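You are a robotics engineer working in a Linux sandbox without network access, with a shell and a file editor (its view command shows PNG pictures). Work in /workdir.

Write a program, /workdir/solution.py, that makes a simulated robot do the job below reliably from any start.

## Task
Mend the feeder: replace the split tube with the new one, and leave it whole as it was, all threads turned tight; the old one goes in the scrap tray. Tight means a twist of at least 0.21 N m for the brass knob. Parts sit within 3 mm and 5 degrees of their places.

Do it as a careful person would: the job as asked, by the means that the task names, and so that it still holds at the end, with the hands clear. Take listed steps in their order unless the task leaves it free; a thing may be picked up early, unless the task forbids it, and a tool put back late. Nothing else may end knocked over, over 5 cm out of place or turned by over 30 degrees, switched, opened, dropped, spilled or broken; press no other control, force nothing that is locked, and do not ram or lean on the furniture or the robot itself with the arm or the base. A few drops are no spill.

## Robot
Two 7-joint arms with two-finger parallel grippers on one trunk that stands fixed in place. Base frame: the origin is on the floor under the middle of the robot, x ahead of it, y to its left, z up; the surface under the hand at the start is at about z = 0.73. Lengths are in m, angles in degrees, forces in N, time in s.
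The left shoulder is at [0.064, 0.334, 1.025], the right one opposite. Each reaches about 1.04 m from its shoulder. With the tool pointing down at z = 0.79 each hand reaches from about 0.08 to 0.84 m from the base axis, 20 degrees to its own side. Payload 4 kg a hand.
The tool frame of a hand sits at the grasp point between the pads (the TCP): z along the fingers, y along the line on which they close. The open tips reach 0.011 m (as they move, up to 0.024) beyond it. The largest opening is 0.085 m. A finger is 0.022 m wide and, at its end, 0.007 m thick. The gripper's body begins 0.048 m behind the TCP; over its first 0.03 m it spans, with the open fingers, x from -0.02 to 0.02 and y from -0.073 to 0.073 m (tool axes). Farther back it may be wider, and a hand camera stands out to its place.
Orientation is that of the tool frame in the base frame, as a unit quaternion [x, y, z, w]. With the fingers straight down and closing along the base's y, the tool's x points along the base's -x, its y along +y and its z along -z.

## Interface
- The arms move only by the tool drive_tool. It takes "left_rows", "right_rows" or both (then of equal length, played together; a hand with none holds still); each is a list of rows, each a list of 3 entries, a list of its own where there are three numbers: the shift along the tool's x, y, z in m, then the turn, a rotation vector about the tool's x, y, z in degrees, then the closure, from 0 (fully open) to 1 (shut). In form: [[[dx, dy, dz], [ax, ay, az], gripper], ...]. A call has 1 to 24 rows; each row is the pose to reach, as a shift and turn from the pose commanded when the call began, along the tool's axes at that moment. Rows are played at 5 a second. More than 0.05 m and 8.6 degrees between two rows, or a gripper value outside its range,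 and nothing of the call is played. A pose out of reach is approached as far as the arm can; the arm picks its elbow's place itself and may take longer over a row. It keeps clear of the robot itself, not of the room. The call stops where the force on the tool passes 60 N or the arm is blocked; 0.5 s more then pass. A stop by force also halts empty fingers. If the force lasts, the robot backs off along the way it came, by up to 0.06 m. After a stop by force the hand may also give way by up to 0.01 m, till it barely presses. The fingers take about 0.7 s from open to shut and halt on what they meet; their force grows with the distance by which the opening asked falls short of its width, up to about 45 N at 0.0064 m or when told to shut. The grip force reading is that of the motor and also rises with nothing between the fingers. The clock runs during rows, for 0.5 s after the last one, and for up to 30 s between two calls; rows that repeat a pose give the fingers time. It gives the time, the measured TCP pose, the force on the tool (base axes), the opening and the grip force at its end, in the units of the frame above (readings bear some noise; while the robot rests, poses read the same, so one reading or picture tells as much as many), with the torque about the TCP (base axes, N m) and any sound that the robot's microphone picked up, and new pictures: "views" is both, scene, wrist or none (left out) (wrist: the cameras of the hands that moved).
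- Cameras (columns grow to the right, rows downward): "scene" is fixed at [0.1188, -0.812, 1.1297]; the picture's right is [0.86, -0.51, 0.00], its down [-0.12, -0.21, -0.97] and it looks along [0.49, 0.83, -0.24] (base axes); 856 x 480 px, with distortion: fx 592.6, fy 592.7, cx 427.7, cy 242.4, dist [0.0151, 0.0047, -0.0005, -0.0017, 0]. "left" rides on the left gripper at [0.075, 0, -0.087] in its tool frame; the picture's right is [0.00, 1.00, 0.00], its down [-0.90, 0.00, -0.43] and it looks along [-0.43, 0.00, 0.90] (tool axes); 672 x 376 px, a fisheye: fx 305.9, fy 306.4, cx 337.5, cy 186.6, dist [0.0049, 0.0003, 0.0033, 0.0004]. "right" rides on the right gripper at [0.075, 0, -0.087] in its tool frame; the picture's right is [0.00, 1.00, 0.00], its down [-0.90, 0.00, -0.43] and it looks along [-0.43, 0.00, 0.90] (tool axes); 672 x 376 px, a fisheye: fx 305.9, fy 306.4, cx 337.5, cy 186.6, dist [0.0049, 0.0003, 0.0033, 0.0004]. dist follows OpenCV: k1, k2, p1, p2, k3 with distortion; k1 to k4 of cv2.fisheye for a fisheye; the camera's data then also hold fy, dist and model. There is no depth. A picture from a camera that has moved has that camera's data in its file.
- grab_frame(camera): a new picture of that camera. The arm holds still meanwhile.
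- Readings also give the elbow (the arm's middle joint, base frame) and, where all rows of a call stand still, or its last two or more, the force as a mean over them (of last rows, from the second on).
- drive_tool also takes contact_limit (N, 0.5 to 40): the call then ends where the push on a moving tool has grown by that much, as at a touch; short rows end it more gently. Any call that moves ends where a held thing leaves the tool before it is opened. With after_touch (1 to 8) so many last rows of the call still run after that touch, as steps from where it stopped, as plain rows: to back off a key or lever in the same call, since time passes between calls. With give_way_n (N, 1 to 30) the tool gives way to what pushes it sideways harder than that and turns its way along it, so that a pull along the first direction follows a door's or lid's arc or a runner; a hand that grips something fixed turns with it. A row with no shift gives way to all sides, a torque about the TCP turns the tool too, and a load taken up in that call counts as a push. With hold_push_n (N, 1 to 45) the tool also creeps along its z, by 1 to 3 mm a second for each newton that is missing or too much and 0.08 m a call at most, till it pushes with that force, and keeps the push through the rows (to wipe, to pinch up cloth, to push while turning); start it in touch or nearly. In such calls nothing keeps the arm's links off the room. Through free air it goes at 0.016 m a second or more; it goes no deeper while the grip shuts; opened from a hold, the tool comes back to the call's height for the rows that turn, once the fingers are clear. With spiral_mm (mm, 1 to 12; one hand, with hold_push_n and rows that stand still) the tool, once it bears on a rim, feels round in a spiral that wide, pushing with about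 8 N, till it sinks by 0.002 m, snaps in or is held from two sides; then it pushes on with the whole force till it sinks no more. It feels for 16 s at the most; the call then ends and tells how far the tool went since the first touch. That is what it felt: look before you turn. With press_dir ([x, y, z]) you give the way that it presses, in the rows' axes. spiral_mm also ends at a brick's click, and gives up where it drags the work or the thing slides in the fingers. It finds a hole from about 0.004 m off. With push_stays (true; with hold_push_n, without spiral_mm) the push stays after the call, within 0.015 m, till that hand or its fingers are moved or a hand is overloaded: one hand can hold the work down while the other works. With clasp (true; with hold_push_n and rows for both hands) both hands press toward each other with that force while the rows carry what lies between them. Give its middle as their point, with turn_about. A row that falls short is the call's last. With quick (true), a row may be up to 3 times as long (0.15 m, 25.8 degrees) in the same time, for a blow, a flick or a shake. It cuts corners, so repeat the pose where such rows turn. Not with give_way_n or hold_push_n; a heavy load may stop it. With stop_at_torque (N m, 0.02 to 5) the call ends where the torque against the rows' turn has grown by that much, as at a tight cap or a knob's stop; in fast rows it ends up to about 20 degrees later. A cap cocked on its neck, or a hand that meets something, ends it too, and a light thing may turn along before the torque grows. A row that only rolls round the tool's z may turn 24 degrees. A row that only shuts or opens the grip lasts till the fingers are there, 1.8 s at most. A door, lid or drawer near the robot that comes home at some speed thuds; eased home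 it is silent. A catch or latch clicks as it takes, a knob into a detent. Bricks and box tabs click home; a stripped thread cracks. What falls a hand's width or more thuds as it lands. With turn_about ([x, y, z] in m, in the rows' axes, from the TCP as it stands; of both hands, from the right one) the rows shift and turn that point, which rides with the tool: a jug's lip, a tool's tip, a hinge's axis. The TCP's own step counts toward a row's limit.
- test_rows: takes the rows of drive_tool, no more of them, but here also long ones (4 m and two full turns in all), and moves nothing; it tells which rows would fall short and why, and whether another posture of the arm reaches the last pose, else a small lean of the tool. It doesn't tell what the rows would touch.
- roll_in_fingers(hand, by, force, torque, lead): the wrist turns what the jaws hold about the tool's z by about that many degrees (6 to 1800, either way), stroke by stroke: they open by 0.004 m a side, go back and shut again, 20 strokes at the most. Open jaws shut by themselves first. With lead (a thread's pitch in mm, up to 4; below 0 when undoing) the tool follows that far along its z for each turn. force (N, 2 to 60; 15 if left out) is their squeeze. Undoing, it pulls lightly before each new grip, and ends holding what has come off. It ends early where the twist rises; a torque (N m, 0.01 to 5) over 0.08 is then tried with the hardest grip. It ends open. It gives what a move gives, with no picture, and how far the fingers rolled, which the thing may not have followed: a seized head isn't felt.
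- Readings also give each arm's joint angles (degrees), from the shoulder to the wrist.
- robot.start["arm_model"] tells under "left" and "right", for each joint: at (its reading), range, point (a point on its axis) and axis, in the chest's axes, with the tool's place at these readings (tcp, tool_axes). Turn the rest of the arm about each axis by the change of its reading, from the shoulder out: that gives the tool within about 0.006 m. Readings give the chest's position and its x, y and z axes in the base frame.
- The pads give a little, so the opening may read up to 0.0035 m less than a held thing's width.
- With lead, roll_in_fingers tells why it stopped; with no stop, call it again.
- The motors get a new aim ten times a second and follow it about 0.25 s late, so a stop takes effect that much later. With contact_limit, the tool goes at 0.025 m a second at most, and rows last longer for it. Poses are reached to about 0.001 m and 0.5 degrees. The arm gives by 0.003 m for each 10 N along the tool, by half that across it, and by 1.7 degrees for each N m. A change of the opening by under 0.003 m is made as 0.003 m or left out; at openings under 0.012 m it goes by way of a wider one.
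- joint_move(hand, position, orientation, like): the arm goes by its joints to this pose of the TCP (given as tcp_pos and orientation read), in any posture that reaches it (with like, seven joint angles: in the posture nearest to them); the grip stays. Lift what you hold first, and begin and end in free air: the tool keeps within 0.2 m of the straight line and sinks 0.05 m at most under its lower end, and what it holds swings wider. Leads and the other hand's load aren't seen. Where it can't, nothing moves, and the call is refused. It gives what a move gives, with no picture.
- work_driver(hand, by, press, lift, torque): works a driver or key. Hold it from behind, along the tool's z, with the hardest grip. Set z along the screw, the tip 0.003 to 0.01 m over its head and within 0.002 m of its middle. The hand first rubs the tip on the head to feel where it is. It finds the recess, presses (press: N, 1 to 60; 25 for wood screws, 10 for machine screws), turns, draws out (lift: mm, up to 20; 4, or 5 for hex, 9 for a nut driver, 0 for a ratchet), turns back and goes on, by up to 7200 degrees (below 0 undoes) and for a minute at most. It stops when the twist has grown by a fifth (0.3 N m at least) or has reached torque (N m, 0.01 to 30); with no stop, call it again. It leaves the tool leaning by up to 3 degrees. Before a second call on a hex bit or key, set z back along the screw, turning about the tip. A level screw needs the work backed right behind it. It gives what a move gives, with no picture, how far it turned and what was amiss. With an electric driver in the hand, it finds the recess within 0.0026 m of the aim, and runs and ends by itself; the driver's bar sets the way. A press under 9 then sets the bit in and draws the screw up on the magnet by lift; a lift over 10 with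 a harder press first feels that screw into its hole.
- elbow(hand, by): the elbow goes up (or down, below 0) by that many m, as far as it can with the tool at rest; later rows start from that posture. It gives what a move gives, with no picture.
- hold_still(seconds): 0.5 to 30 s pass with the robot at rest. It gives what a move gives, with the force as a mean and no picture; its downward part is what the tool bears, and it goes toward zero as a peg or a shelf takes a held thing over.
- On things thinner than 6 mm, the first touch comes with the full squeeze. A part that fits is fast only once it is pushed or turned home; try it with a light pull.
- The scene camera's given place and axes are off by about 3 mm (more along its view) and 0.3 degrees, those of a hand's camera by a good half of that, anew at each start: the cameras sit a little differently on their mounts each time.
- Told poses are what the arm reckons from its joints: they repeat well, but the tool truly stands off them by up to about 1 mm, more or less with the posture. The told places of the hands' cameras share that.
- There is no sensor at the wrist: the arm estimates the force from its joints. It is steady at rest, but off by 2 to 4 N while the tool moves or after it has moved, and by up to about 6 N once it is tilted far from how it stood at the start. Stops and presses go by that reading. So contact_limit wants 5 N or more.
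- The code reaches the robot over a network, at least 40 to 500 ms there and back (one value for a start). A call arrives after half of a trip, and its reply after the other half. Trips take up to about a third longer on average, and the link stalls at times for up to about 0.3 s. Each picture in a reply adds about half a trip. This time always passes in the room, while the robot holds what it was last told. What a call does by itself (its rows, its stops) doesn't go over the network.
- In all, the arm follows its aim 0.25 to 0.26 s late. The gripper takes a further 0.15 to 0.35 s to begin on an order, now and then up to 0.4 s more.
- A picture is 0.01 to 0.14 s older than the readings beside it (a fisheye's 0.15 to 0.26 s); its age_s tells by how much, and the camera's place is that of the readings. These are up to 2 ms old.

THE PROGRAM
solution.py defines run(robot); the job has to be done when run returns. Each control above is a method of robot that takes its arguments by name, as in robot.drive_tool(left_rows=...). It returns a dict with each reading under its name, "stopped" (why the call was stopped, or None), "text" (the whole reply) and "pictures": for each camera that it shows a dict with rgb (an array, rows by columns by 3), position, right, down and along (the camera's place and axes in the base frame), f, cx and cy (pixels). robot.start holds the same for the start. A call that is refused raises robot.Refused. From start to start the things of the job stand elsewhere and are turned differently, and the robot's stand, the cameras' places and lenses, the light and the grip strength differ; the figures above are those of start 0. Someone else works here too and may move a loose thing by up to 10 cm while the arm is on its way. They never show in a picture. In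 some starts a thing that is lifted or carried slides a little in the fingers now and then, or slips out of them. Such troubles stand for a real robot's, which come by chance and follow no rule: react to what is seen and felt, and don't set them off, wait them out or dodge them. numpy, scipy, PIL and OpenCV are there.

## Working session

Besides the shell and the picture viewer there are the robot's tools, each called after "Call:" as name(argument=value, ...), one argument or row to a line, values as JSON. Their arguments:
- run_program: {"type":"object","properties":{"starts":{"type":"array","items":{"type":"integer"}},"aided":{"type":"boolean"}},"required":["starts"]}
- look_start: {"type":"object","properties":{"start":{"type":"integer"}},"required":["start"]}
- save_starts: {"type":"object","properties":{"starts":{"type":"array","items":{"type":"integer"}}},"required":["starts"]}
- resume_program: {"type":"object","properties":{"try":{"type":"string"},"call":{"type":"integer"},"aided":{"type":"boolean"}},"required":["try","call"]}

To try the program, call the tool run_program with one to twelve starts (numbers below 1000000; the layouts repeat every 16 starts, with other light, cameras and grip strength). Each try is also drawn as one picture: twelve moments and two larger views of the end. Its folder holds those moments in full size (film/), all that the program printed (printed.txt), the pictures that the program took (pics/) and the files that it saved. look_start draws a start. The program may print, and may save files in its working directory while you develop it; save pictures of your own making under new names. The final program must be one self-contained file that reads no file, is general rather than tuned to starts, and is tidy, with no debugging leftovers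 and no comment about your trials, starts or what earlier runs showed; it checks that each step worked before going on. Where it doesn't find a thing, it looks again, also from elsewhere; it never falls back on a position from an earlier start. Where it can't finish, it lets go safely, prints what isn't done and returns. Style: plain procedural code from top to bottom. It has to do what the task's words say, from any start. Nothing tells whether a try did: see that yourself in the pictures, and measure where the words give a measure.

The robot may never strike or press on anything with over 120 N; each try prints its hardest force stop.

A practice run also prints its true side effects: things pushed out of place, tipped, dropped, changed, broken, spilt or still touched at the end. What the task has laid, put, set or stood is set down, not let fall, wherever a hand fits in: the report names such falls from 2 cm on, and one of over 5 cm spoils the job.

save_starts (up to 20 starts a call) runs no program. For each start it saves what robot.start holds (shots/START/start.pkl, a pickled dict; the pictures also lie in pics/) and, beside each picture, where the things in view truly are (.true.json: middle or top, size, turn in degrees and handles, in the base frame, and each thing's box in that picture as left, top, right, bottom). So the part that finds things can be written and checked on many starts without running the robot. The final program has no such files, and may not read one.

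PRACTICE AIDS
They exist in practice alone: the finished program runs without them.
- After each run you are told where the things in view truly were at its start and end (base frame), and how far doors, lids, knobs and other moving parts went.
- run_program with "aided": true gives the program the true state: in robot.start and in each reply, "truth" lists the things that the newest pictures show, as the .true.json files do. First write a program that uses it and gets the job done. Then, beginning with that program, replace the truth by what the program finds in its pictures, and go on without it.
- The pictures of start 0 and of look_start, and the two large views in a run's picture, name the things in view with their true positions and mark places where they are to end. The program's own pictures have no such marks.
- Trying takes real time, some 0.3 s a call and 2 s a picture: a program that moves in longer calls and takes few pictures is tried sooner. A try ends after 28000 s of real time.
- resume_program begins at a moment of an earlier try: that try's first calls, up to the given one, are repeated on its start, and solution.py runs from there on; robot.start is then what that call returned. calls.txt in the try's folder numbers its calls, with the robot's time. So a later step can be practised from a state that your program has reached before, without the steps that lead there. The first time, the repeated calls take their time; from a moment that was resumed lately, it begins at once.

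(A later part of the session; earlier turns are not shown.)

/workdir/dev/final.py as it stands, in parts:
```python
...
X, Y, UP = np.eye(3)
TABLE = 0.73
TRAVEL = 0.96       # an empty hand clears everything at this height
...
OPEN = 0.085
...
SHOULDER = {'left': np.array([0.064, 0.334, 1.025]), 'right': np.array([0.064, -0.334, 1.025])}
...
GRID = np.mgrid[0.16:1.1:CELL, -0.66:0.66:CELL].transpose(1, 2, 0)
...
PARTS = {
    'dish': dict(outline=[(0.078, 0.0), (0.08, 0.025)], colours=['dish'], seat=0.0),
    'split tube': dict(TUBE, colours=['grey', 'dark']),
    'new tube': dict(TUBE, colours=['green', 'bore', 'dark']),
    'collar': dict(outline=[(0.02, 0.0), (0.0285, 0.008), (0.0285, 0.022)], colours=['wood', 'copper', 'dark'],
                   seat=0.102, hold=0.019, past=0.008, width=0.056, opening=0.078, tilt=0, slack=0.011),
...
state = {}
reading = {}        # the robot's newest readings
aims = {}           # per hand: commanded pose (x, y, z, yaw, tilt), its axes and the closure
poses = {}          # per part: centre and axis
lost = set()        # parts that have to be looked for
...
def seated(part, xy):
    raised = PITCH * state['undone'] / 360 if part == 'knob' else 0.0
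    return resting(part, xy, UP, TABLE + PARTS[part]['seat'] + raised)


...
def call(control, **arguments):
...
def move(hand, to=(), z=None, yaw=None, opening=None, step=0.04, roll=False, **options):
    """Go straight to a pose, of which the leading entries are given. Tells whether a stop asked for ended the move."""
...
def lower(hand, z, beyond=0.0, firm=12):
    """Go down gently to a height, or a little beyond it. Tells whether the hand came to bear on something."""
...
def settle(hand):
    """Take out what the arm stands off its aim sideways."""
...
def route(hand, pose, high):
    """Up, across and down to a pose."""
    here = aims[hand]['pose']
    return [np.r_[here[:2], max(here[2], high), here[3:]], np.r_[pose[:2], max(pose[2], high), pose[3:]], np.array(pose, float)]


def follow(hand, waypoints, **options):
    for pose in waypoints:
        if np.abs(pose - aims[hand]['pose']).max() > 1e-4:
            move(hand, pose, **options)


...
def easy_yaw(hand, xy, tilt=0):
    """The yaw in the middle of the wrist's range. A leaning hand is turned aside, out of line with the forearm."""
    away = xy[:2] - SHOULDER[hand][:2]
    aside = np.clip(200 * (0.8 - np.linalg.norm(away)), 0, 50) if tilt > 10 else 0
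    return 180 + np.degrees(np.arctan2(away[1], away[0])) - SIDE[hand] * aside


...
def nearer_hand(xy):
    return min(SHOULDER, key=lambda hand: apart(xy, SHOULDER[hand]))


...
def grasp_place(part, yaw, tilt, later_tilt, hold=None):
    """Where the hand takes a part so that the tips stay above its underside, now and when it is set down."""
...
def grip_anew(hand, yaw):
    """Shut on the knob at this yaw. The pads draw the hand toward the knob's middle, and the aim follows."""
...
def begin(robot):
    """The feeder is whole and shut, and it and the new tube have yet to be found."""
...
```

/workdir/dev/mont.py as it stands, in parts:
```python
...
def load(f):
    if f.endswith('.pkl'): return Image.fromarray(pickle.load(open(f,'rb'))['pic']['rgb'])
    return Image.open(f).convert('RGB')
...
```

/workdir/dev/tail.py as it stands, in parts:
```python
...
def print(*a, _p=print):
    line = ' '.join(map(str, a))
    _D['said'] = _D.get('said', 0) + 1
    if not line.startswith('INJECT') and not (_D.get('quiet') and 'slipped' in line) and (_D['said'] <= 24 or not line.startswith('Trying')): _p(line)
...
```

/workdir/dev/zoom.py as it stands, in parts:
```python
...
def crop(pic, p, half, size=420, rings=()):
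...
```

Call:
run_program(
  starts=[320,321,322,323,324,325,326,327,328,329,330,331],
)

```text
start 320: the program ran to its end; ended at 912 s after 580 calls; force stops 0; side effects: none; picture: runs/071_start320/film.png
truly, at the start (base frame, m): feeder dish middle [0.581, -0.167, 0.819], turned -157.0 degrees; new tube middle [0.538, -0.373, 0.78], turned 92.0 degrees; copper roof middle [0.581, -0.167, 0.875], turned -157.0 degrees; brass knob middle [0.581, -0.167, 0.909], turned -157.0 degrees; split tube middle [0.581, -0.167, 0.79], turned -157.0 degrees; feeder scrap top [0.63, 0.2, 0.734], turned -90.0 degrees
truly, at the end (base frame, m): feeder dish middle [0.58, -0.167, 0.819], turned -157.0 degrees; new tube middle [0.58, -0.166, 0.79], turned 114.0 degrees; copper roof middle [0.58, -0.167, 0.875], turned -95.0 degrees; brass knob middle [0.58, -0.167, 0.909], turned 167.0 degrees; split tube middle [0.635, 0.206, 0.784], turned -149.0 degrees; feeder scrap top [0.63, 0.2, 0.734], turned -90.0 degrees
Trying again: the collar slipped out of the fingers
Trying again: the knob slipped out of the fingers
Trying again: the knob is not where it should be
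The knob holds a twist of 0.40 N m.
The feeder is mended and the split tube is in the scrap tray.

start 321: the program ran to its end; ended at 871 s after 453 calls; force stops 0; side effects: none; picture: runs/071_start321/film.png
truly, at the start (base frame, m): feeder dish middle [0.509, 0.07, 0.819], turned -78.0 degrees; new tube middle [0.521, -0.095, 0.78], turned 131.0 degrees; copper roof middle [0.509, 0.07, 0.875], turned -78.0 degrees; brass knob middle [0.509, 0.07, 0.909], turned -78.0 degrees; split tube middle [0.509, 0.07, 0.79], turned -78.0 degrees; feeder scrap top [0.63, 0.3, 0.734], turned -90.0 degrees
truly, at the end (base frame, m): feeder dish middle [0.509, 0.07, 0.819], turned -78.0 degrees; new tube middle [0.51, 0.069, 0.79], turned 103.0 degrees; copper roof middle [0.509, 0.07, 0.875], turned -54.0 degrees; brass knob middle [0.509, 0.07, 0.909], turned -96.0 degrees; split tube middle [0.635, 0.302, 0.784], turned -46.0 degrees; feeder scrap top [0.63, 0.3, 0.734], turned -90.0 degrees; scrap tray middle [0.63, 0.3, 0.747], turned -90.0 degrees
Trying again: something has been moved: knob
The knob holds a twist of 0.33 N m.
The feeder is mended and the split tube is in the scrap tray.

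start 322: the program ran to its end; ended at 649 s after 424 calls; force stops 0; side effects: none; picture: runs/071_start322/film.png
truly, at the start (base frame, m): feeder dish middle [0.532, -0.07, 0.819], turned -79.0 degrees; new tube middle [0.488, -0.253, 0.78], turned 12.0 degrees; copper roof middle [0.532, -0.07, 0.875], turned -79.0 degrees; brass knob middle [0.532, -0.07, 0.909], turned -79.0 degrees; split tube middle [0.532, -0.07, 0.79], turned -79.0 degrees; feeder scrap top [0.63, 0.3, 0.734], turned -90.0 degrees
truly, at the end (base frame, m): feeder dish middle [0.532, -0.07, 0.819], turned -79.0 degrees; new tube middle [0.533, -0.069, 0.79], turned 33.0 degrees; copper roof middle [0.532, -0.07, 0.875], turned -114.0 degrees; brass knob middle [0.532, -0.07, 0.909], turned -100.0 degrees; split tube middle [0.635, 0.303, 0.784], turned -46.0 degrees; feeder scrap top [0.63, 0.3, 0.734], turned -90.0 degrees; scrap tray middle [0.63, 0.3, 0.747], turned -90.0 degrees
Trying again: the fingers did not close on the collar
The knob holds a twist of 0.37 N m.
The feeder is mended and the split tube is in the scrap tray.

start 323: the program ran to its end; ended at 831 s after 448 calls; force stops 0; side effects: none; picture: runs/071_start323/film.png
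truly, at the start (base frame, m): feeder dish middle [0.654, 0.028, 0.819], turned -138.0 degrees; new tube middle [0.644, -0.195, 0.78], turned 147.0 degrees; copper roof middle [0.654, 0.028, 0.875], turned -138.0 degrees; brass knob middle [0.654, 0.028, 0.909], turned -138.0 degrees; split tube middle [0.654, 0.028, 0.79], turned -138.0 degrees; feeder scrap top [0.73, 0.25, 0.734], turned -90.0 degrees
truly, at the end (base frame, m): feeder dish middle [0.654, 0.027, 0.819], turned -139.0 degrees; new tube middle [0.655, 0.027, 0.79], turned 146.0 degrees; copper roof middle [0.655, 0.028, 0.875], turned -139.0 degrees; brass knob middle [0.654, 0.027, 0.909], turned -158.0 degrees; split tube middle [0.734, 0.255, 0.784], turned -122.0 degrees; feeder scrap top [0.73, 0.25, 0.734], turned -90.0 degrees
Trying again: the collar has been moved
Trying again: the collar has been moved
The knob holds a twist of 0.35 N m.
The feeder is mended and the split tube is in the scrap tray.

start 324: the program ran to its end; ended at 672 s after 416 calls; force stops 0; side effects: none; picture: runs/071_start324/film.png
truly, at the start (base frame, m): feeder dish middle [0.615, -0.081, 0.819], turned -164.0 degrees; new tube middle [0.794, -0.117, 0.78], turned 178.0 degrees; copper roof middle [0.615, -0.081, 0.875], turned -164.0 degrees; brass knob middle [0.615, -0.081, 0.909], turned -164.0 degrees; split tube middle [0.615, -0.081, 0.79], turned -164.0 degrees; feeder scrap top [0.73, 0.3, 0.734], turned -90.0 degrees
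truly, at the end (base frame, m): feeder dish middle [0.615, -0.081, 0.819], turned -164.0 degrees; new tube middle [0.613, -0.081, 0.79], turned -146.0 degrees; copper roof middle [0.615, -0.081, 0.875], turned -178.0 degrees; brass knob middle [0.615, -0.081, 0.909], turned 165.0 degrees; split tube middle [0.735, 0.302, 0.784], turned -130.0 degrees; feeder scrap top [0.73, 0.3, 0.734], turned -90.0 degrees
Trying again: the roof slipped out of the fingers
The knob holds a twist of 0.37 N m.
The feeder is mended and the split tube is in the scrap tray.

start 325: the program ran to its end; ended at 729 s after 418 calls; force stops 0; side effects: none; picture: runs/071_start325/film.png
truly, at the start (base frame, m): feeder dish middle [0.637, 0.056, 0.819], turned -139.0 degrees; new tube middle [0.624, -0.141, 0.78], turned -14.0 degrees; copper roof middle [0.637, 0.056, 0.875], turned -139.0 degrees; brass knob middle [0.637, 0.056, 0.909], turned -139.0 degrees; split tube middle [0.637, 0.056, 0.79], turned -139.0 degrees; feeder scrap top [0.68, 0.35, 0.734], turned -90.0 degrees; scrap tray middle [0.68, 0.35, 0.747], turned -90.0 degrees
truly, at the end (base frame, m): feeder dish middle [0.637, 0.056, 0.819], turned -139.0 degrees; new tube middle [0.638, 0.056, 0.79], turned -19.0 degrees; copper roof middle [0.637, 0.056, 0.875], turned 145.0 degrees; brass knob middle [0.637, 0.056, 0.909], turned -158.0 degrees; split tube middle [0.686, 0.354, 0.784], turned -112.0 degrees; feeder scrap top [0.68, 0.35, 0.734], turned -90.0 degrees; scrap tray middle [0.68, 0.35, 0.747], turned -90.0 degrees
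The knob holds a twist of 0.47 N m.
The feeder is mended and the split tube is in the scrap tray.

start 326: the program ran to its end; ended at 601 s after 378 calls; force stops 0; side effects: none; picture: runs/071_start326/film.png
truly, at the start (base frame, m): feeder dish middle [0.482, -0.066, 0.819], turned -111.0 degrees; new tube middle [0.635, -0.39, 0.78], turned 8.0 degrees; copper roof middle [0.482, -0.066, 0.875], turned -111.0 degrees; brass knob middle [0.482, -0.066, 0.909], turned -111.0 degrees; split tube middle [0.482, -0.066, 0.79], turned -111.0 degrees; feeder scrap top [0.63, 0.15, 0.734], turned -90.0 degrees
truly, at the end (base frame, m): feeder dish middle [0.482, -0.066, 0.819], turned -111.0 degrees; new tube middle [0.482, -0.066, 0.79], turned 46.0 degrees; copper roof middle [0.483, -0.066, 0.875], turned -113.0 degrees; brass knob middle [0.482, -0.066, 0.909], turned -146.0 degrees; split tube middle [0.637, 0.156, 0.784], turned -84.0 degrees; feeder scrap top [0.63, 0.15, 0.734], turned -90.0 degrees; bird feeder leaflet middle [0.831, -0.286, 0.863], turned -85.0 degrees
The knob holds a twist of 0.38 N m.
The feeder is mended and the split tube is in the scrap tray.

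start 327: the program ran to its end; ended at 694 s after 459 calls; force stops 0; side effects: none; picture: runs/071_start327/film.png
truly, at the start (base frame, m): feeder dish middle [0.548, -0.142, 0.819], turned -151.0 degrees; new tube middle [0.729, -0.215, 0.78], turned -132.0 degrees; wooden collar middle [0.548, -0.142, 0.843], turned -151.0 degrees; copper roof middle [0.548, -0.142, 0.875], turned -151.0 degrees; brass knob middle [0.548, -0.142, 0.909], turned -151.0 degrees; split tube middle [0.548, -0.142, 0.79], turned -151.0 degrees; feeder scrap top [0.68, 0.2, 0.734], turned -90.0 degrees
truly, at the end (base frame, m): feeder dish middle [0.549, -0.141, 0.819], turned -152.0 degrees; new tube middle [0.55, -0.141, 0.79], turned -92.0 degrees; wooden collar middle [0.549, -0.141, 0.843], turned 158.0 degrees; copper roof middle [0.549, -0.141, 0.875], turned -138.0 degrees; brass knob middle [0.549, -0.141, 0.909], turned -163.0 degrees; split tube middle [0.69, 0.201, 0.784], turned -121.0 degrees; feeder scrap top [0.68, 0.2, 0.734], turned -90.0 degrees
Trying again: the collar has been moved
Trying again: the collar has been moved
The knob holds a twist of 0.54 N m.
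The feeder is mended and the split tube is in the scrap tray.

start 328: the program ran to its end; ended at 674 s after 387 calls; force stops 0; side effects: none; picture: runs/071_start328/film.png
truly, at the start (base frame, m): feeder dish middle [0.514, -0.105, 0.819], turned -150.0 degrees; new tube middle [0.487, -0.343, 0.78], turned -4.0 degrees; copper roof middle [0.514, -0.105, 0.875], turned -150.0 degrees; brass knob middle [0.514, -0.105, 0.909], turned -150.0 degrees; split tube middle [0.514, -0.105, 0.79], turned -150.0 degrees; feeder scrap top [0.63, 0.25, 0.734], turned -90.0 degrees; scrap tray middle [0.63, 0.25, 0.747], turned -90.0 degrees
truly, at the end (base frame, m): feeder dish middle [0.514, -0.105, 0.819], turned -150.0 degrees; new tube middle [0.515, -0.104, 0.79], turned 25.0 degrees; copper roof middle [0.514, -0.106, 0.875], turned -75.0 degrees; brass knob middle [0.514, -0.105, 0.909], turned -161.0 degrees; split tube middle [0.637, 0.254, 0.784], turned -128.0 degrees; feeder scrap top [0.63, 0.25, 0.734], turned -90.0 degrees; scrap tray middle [0.63, 0.25, 0.747], turned -90.0 degrees
The knob holds a twist of 0.37 N m.
The feeder is mended and the split tube is in the scrap tray.

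start 329: the program ran to its end; ended at 621 s after 403 calls; force stops 0; side effects: none; picture: runs/071_start329/film.png
truly, at the start (base frame, m): feeder dish middle [0.516, -0.145, 0.819], turned -67.0 degrees; new tube middle [0.675, -0.16, 0.78], turned 37.0 degrees; copper roof middle [0.516, -0.145, 0.875], turned -67.0 degrees; brass knob middle [0.516, -0.145, 0.909], turned -67.0 degrees; split tube middle [0.516, -0.145, 0.79], turned -67.0 degrees; feeder scrap top [0.63, 0.15, 0.734], turned -90.0 degrees
truly, at the end (base frame, m): feeder dish middle [0.521, -0.148, 0.819], turned -61.0 degrees; new tube middle [0.522, -0.148, 0.79], turned 62.0 degrees; copper roof middle [0.521, -0.149, 0.875], turned -78.0 degrees; brass knob middle [0.521, -0.148, 0.909], turned -56.0 degrees; split tube middle [0.635, 0.155, 0.784], turned -42.0 degrees; feeder scrap top [0.63, 0.15, 0.734], turned -90.0 degrees
Trying again: the knob is not where it should be
The knob holds a twist of 0.42 N m.
The feeder is mended and the split tube is in the scrap tray.

start 330: the program ran to its end; ended at 587 s after 369 calls; force stops 0; side effects: none; picture: runs/071_start330/film.png
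truly, at the start (base frame, m): feeder dish middle [0.603, -0.031, 0.819], turned -106.0 degrees; new tube middle [0.547, -0.201, 0.78], turned -128.0 degrees; copper roof middle [0.603, -0.031, 0.875], turned -106.0 degrees; brass knob middle [0.603, -0.031, 0.909], turned -106.0 degrees; split tube middle [0.603, -0.031, 0.79], turned -106.0 degrees; feeder scrap top [0.63, 0.25, 0.734], turned -90.0 degrees
truly, at the end (base frame, m): feeder dish middle [0.602, -0.031, 0.819], turned -106.0 degrees; new tube middle [0.603, -0.032, 0.79], turned -129.0 degrees; copper roof middle [0.603, -0.031, 0.875], turned -109.0 degrees; brass knob middle [0.602, -0.031, 0.909], turned -111.0 degrees; split tube middle [0.636, 0.254, 0.784], turned -100.0 degrees; feeder scrap top [0.63, 0.25, 0.734], turned -90.0 degrees; scrap tray middle [0.63, 0.25, 0.747], turned -90.0 degrees
The knob holds a twist of 0.42 N m.
The feeder is mended and the split tube is in the scrap tray.

start 331: the program ran to its end; ended at 1011 s after 659 calls; force stops 0; side effects: none; picture: runs/071_start331/film.png
truly, at the start (base frame, m): feeder dish middle [0.597, -0.216, 0.819], turned -85.0 degrees; new tube middle [0.461, -0.302, 0.78], turned 6.0 degrees; copper roof middle [0.597, -0.216, 0.875], turned -85.0 degrees; brass knob middle [0.597, -0.216, 0.909], turned -85.0 degrees; split tube middle [0.597, -0.216, 0.79], turned -85.0 degrees; feeder scrap top [0.63, 0.2, 0.734], turned -90.0 degrees; scrap tray middle [0.63, 0.2, 0.747], turned -90.0 degrees; bird feeder leaflet middle [0.872, -0.101, 0.863], turned -106.0 degrees
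truly, at the end (base frame, m): feeder dish middle [0.598, -0.216, 0.819], turned -84.0 degrees; new tube middle [0.599, -0.217, 0.79], turned 57.0 degrees; copper roof middle [0.599, -0.217, 0.875], turned -72.0 degrees; brass knob middle [0.598, -0.216, 0.909], turned 11.0 degrees; split tube middle [0.638, 0.207, 0.784], turned -100.0 degrees; feeder scrap top [0.63, 0.2, 0.734], turned -90.0 degrees
Trying again: the new tube is not where it should be
Trying again: the knob slipped out of the fingers
Trying again: the knob is not tight yet
The knob holds a twist of 0.30 N m.
The feeder is mended and the split tube is in the scrap tray.
```

```bash
cd /workdir && ls runs/071_start331 runs/071_start331/film; cat runs/071_start331/printed.txt; tail -130 runs/071_start331/calls.txt | cut -c1-200
```

```text
runs/071_start331:
calls.txt
film
film.png
pics
printed.txt
solution.py

runs/071_start331/film:
00_0s.png
01_37s.png
02_71s.png
03_109s.png
04_161s.png
05_228s.png
06_361s.png
07_497s.png
08_657s.png
09_773s.png
10_906s.png
11_1011s.png
Trying again: the new tube is not where it should be
Trying again: the knob slipped out of the fingers
Trying again: the knob is not tight yet
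The knob holds a twist of 0.30 N m.
The feeder is mended and the split tube is in the scrap tray.
530 854.9 s drive_tool
531 856.1 s hold_still
532 857.0 s drive_tool
533 857.8 s drive_tool
534 859.8 s drive_tool
535 860.7 s drive_tool
536 861.9 s hold_still
537 863.2 s drive_tool
538 864.4 s hold_still
539 865.3 s drive_tool
540 866.4 s drive_tool
541 867.9 s drive_tool
542 868.0 s grab_frame
543 869.2 s drive_tool
544 870.1 s drive_tool
545 871.0 s drive_tool
546 871.2 s test_rows
547 872.5 s drive_tool
548 873.4 s drive_tool
549 873.6 s grab_frame
550 874.7 s drive_tool
551 874.9 s grab_frame
552 876.7 s drive_tool
553 877.5 s drive_tool
554 878.4 s drive_tool
555 879.3 s drive_tool
556 881.6 s drive_tool
557 882.5 s drive_tool
558 883.4 s drive_tool
559 884.3 s drive_tool
560 885.2 s drive_tool
561 887.5 s drive_tool
562 889.0 s drive_tool
563 889.9 s drive_tool
564 891.2 s drive_tool
565 892.1 s drive_tool
566 893.4 s drive_tool
567 905.6 s roll_in_fingers
568 906.5 s drive_tool
569 908.0 s drive_tool
570 909.4 s drive_tool
571 910.3 s drive_tool
572 911.5 s hold_still
573 912.8 s drive_tool
574 914.0 s hold_still
575 914.8 s drive_tool
576 915.7 s drive_tool
577 917.5 s drive_tool
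578 918.5 s drive_tool
579 919.7 s hold_still
580 921.0 s drive_tool
581 922.2 s hold_still
582 923.1 s drive_tool
583 924.0 s drive_tool
584 925.4 s drive_tool
585 926.3 s drive_tool
586 927.5 s hold_still
587 928.8 s drive_tool
588 930.0 s hold_still
589 930.8 s drive_tool
590 931.7 s drive_tool
591 933.0 s drive_tool
592 933.9 s drive_tool
593 935.0 s hold_still
594 936.3 s drive_tool
595 937.5 s hold_still
596 938.4 s drive_tool
597 939.3 s drive_tool
598 940.8 s drive_tool
599 941.7 s drive_tool
600 942.8 s hold_still
601 944.1 s drive_tool
602 945.3 s hold_still
603 946.2 s drive_tool
604 947.1 s drive_tool
605 948.9 s drive_tool
606 949.8 s drive_tool
607 951.0 s hold_still
608 952.5 s drive_tool
609 953.7 s hold_still
610 954.6 s drive_tool
611 955.5 s drive_tool
612 957.3 s drive_tool
613 958.2 s drive_tool
614 959.4 s hold_still
615 961.1 s drive_tool
616 962.3 s hold_still
617 963.1 s drive_tool
618 964.0 s drive_tool
619 965.5 s drive_tool
620 966.4 s drive_tool
621 967.6 s hold_still
622 968.9 s drive_tool
623 970.0 s hold_still
624 971.0 s drive_tool
625 971.8 s drive_tool
626 973.3 s drive_tool
627 974.2 s drive_tool
628 975.4 s hold_still
629 976.7 s drive_tool
630 977.9 s hold_still
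631 978.8 s drive_tool
632 979.7 s drive_tool
633 981.5 s drive_tool
634 982.4 s drive_tool
635 983.5 s hold_still
636 984.8 s drive_tool
637 986.0 s hold_still
638 986.9 s drive_tool
639 987.8 s drive_tool
640 989.8 s drive_tool
641 990.6 s drive_tool
642 991.8 s hold_still
643 993.1 s drive_tool
644 994.3 s hold_still
645 995.2 s drive_tool
646 996.0 s drive_tool
647 998.0 s drive_tool
648 998.9 s drive_tool
649 1000.1 s hold_still
650 1001.4 s drive_tool
651 1002.5 s hold_still
652 1003.4 s drive_tool
653 1004.5 s drive_tool
654 1005.8 s drive_tool
655 1006.0 s grab_frame
656 1007.3 s drive_tool
657 1010.1 s drive_tool
658 1010.3 s grab_frame
659 1010.7 s grab_frame
```

View /workdir/runs/071_start331/film.png

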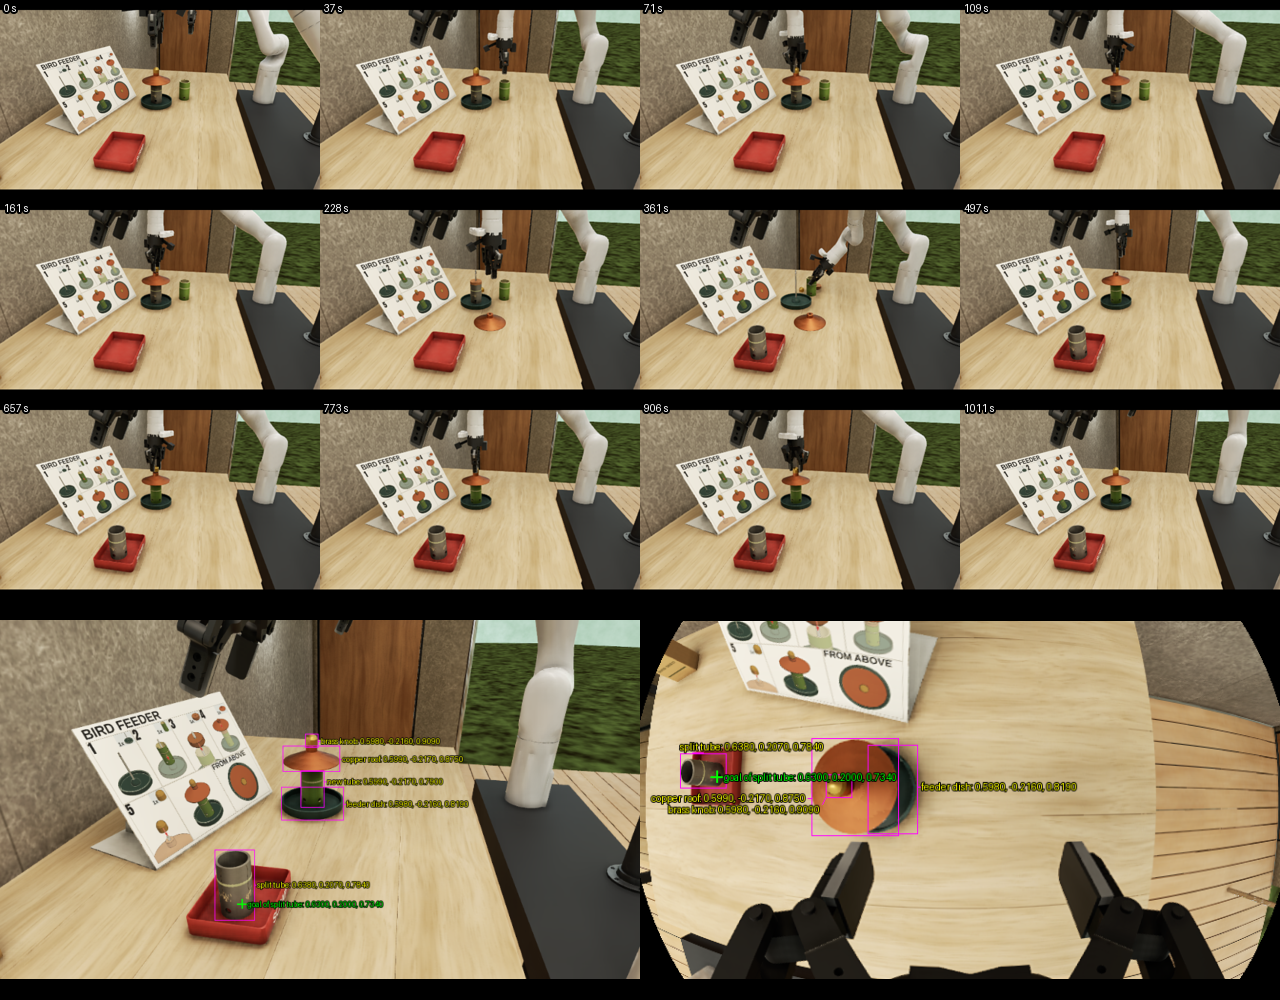

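```bash
cd /workdir && cat > dev/kd.py <<'EOF'
import pickle, glob, os, numpy as np
for f in sorted(glob.glob('runs/*/looks.pkl')):
    try: x = pickle.load(open(f,'rb'))
    except Exception as e: continue
    L = x['looks'] if isinstance(x, dict) else x
    if not L or 'T' not in L[-1]: continue
    T = L[-1]['T']
    if 'brass knob' not in T or 'feeder dish' not in T: continue
    pr = open(os.path.dirname(f)+'/printed.txt').read()
    if 'holds a twist' not in pr: continue
    k, d = T['brass knob'], T['feeder dish']
    key = [q for q in k if 'turn' in q][0]
    tw = [l for l in pr.split('\n') if 'holds a twist' in l][-1].split('of')[1]
    print(f.split('/')[1], 'diff', round((k[key]-d[key]+180)%360-180), 'z', k['centre'][2], tw, 'slip' if 'knob slipped' in pr else '', 'notyet' if 'not tight yet' in pr else '', 'knobtrouble' if 'knob' in pr.replace('knob holds','') else '')
print(k)
EOF
python3 dev/kd.py | tail -110
```

```text
Traceback (most recent call last):
  File "/workdir/dev/kd.py", line 12, in <module>
    key = [q for q in k if 'turn' in q][0]
          ~~~~~~~~~~~~~~~~~~~~~~~~~~~~~^^^
IndexError: list index out of range
```

```bash
cd /workdir && python3 - <<'EOF'
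import pickle
x = pickle.load(open('runs/070_start311/looks.pkl','rb'))
print(x['looks'][-1]['T']['brass knob'])
print(x['looks'][-1]['T']['feeder dish'])
EOF
```

```text
{'name': 'brass knob', 'centre': [0.548, -0.142, 0.909], 'size': [0.03, 0.03, 0.027], 'yaw': -20.0, 'tilt': 0, 'foot_top_z': [0.896, 0.923]}
{'name': 'feeder dish', 'centre': [0.548, -0.142, 0.819], 'size': [0.16, 0.156, 0.178], 'yaw': -152.0, 'tilt': 0, 'foot_top_z': [0.73, 0.908]}
```

```bash
cd /workdir && sed -i "s/key = \[q for q in k if 'turn' in q\]\[0\]/key = 'yaw'/" dev/kd.py && python3 dev/kd.py | tail -130
```

```text
052_start211 diff -20 z 0.909  0.35 N m.   
052_start213 diff -16 z 0.909  0.36 N m.   
059_start82 diff -20 z 0.909  0.36 N m.   
062_start83 diff -17 z 0.909  0.48 N m.   
063_start304 diff -7 z 0.909  0.35 N m.   
063_start306 diff -16 z 0.909  0.39 N m.   
063_start308 diff -29 z 0.909  0.42 N m.   
063_start309 diff 41 z 0.909  0.41 N m.   
063_start310 diff -81 z 0.909  0.42 N m.  notyet knobtrouble
064_start304 diff -9 z 0.909  0.38 N m.  notyet knobtrouble
065_start311 diff -137 z 0.909  0.30 N m.   knobtrouble
068_start311 diff -109 z 0.909  0.38 N m.   knobtrouble
069_start307 diff -22 z 0.909  0.38 N m.   
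070_start311 diff 132 z 0.909  0.32 N m.   knobtrouble
{'name': 'brass knob', 'centre': [0.548, -0.142, 0.909], 'size': [0.03, 0.03, 0.027], 'yaw': -20.0, 'tilt': 0, 'foot_top_z': [0.896, 0.923]}
```

```bash
cd /workdir && cat > dev/tk.py <<'EOF'


# ======================================================= measure the knob's tightness at the end of a try
def run(robot):
    begin(robot); lost.clear()
    state.update(hand='right', leaflet=np.full(GRID.shape[:2], TABLE))
    xy = np.array(XY)
    hand = nearer_hand(xy); state['hand'] = hand
    for h in SHOULDER: aims[h]['closure'] = 0.0
    mid = easy_yaw(hand, xy)
    poses['knob'] = seated('knob', xy), UP; poses['dish'] = seated('dish', xy), UP
    pose = grasp_place('knob', mid, 0, 0)
    follow(hand, route(hand, pose, TRAVEL)[:2], opening=OPEN)
    def yaws():
        r = call('grab_frame', camera='scene')
        T = {t['name']: t for t in r['truth']}
        return T['brass knob']['yaw'], T['feeder dish']['yaw'], T['brass knob']['centre'][2]
    print('start', yaws())
    move(hand, opening=PARTS['knob']['opening'])
    lower(hand, pose[2]); settle(hand)
    for base, sgn in PLAN:
        grip_anew(hand, mid + base)
        m0 = call('hold_still', seconds=0.5)[hand + '_moment'][2]
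        out = []
        for k in range(1, 7):
            move(hand, yaw=mid + base + sgn * 1.5 * k, roll=True)
            m = call('hold_still', seconds=0.5)[hand + '_moment'][2]
            y = yaws()
            out.append((round(m, 2), y[0] - y[1]))
        move(hand, opening=PARTS['knob']['opening'])
        z = call('hold_still', seconds=0.5)[hand + '_moment'][2]
        print(base, sgn, 'w', reading[hand + '_grip_width'], 'm0', round(m0, 2), 'zero', round(z, 2), out, yaws())
EOF
(cat dev/final.py dev/tk.py; echo "XY = (0.598, -0.216); PLAN = [(0,-1),(-10,-1),(-20,-1),(-30,-1),(-40,-1),(-50,-1),(0,1),(10,1),(20,1),(30,1)]") > solution.py
```

```text
(no output)
```

Call:
resume_program(
  try="071_start331",
  call=659,
  aided=true,
)

```text
start 331: the program ran to its end; ended at 1243 s after 260 calls; force stops 0; side effects: none; picture: runs/072_start331/film.png
truly, at the start (base frame, m): feeder dish middle [0.597, -0.216, 0.819], turned -85.0 degrees; new tube middle [0.461, -0.302, 0.78], turned 6.0 degrees; copper roof middle [0.597, -0.216, 0.875], turned -85.0 degrees; brass knob middle [0.597, -0.216, 0.909], turned -85.0 degrees; split tube middle [0.597, -0.216, 0.79], turned -85.0 degrees; feeder scrap top [0.63, 0.2, 0.734], turned -90.0 degrees; scrap tray middle [0.63, 0.2, 0.747], turned -90.0 degrees; bird feeder leaflet middle [0.872, -0.101, 0.863], turned -106.0 degrees
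truly, at the end (base frame, m): feeder dish middle [0.598, -0.217, 0.819], turned -84.0 degrees; new tube middle [0.598, -0.218, 0.79], turned 57.0 degrees; copper roof middle [0.598, -0.217, 0.875], turned -72.0 degrees; brass knob middle [0.598, -0.217, 0.909], turned 13.0 degrees; split tube middle [0.638, 0.207, 0.784], turned -100.0 degrees; feeder scrap top [0.63, 0.2, 0.734], turned -90.0 degrees; bird feeder leaflet middle [0.872, -0.101, 0.863], turned -106.0 degrees
start (11.0, -84.0, 0.909)
0 -1 w 0.0461 m0 0.17 zero 0.11 [(0.36, 95.0), (0.18, 95.0), (0.21, 95.0), (0.25, 95.0), (0.1, 95.0), (0.09, 95.0)] (11.0, -84.0, 0.909)
-10 -1 w 0.0464 m0 0.19 zero 0.08 [(0.25, 95.0), (0.08, 95.0), (0.09, 95.0), (0.05, 95.0), (0.07, 95.0), (0.18, 95.0)] (11.0, -84.0, 0.909)
-20 -1 w 0.0461 m0 0.02 zero 0.1 [(0.35, 95.0), (0.42, 94.0), (0.45, 94.0), (0.49, 94.0), (0.37, 94.0), (0.33, 94.0)] (10.0, -84.0, 0.909)
-30 -1 w 0.0457 m0 0.2 zero 0.06 [(0.48, 93.0), (0.4, 93.0), (0.45, 93.0), (0.4, 92.0), (0.33, 92.0), (0.46, 92.0)] (8.0, -84.0, 0.909)
-40 -1 w 0.0464 m0 0.09 zero 0.0 [(0.38, 93.0), (0.32, 93.0), (0.27, 92.0), (0.35, 92.0), (0.4, 92.0), (0.37, 92.0)] (7.0, -85.0, 0.909)
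-50 -1 w 0.0461 m0 0.14 zero 0.03 [(0.1, 92.0), (0.12, 92.0), (0.08, 92.0), (0.18, 92.0), (0.24, 92.0), (0.15, 91.0)] (6.0, -85.0, 0.909)
0 1 w 0.0464 m0 0.29 zero 0.11 [(-0.04, 92.0), (-0.01, 92.0), (-0.03, 92.0), (-0.03, 92.0), (-0.03, 92.0), (-0.04, 92.0)] (7.0, -85.0, 0.909)
10 1 w 0.0464 m0 0.15 zero 0.13 [(-0.02, 92.0), (0.11, 92.0), (0.04, 92.0), (-0.09, 93.0), (-0.03, 93.0), (-0.23, 92.0)] (8.0, -84.0, 0.909)
20 1 w 0.0464 m0 0.05 zero 0.11 [(-0.11, 93.0), (-0.03, 93.0), (-0.05, 93.0), (0.0, 94.0), (-0.24, 94.0), (-0.04, 94.0)] (11.0, -84.0, 0.909)
30 1 w 0.0461 m0 -0.13 zero 0.16 [(-0.36, 95.0), (-0.27, 95.0), (-0.21, 96.0), (-0.31, 96.0), (-0.24, 96.0), (-0.03, 97.0)] (13.0, -84.0, 0.909)
```

```bash
cd /workdir && cp dev/final.py solution.py && cmp solution.py runs/071_start320/solution.py && echo same && python3 - <<'EOF'
from PIL import Image
ims=[Image.open(f'runs/071_start{s}/film.png') for s in range(320,332)]
print(ims[0].size)
W=Image.new('RGB',(4*420,3*330))
for i,im in enumerate(ims):
    W.paste(im.crop((90,650,510,980)),((i%4)*420,(i//4)*330))
W.save('pics/z.png')
EOF
```

```text
same
(1280, 1000)
```

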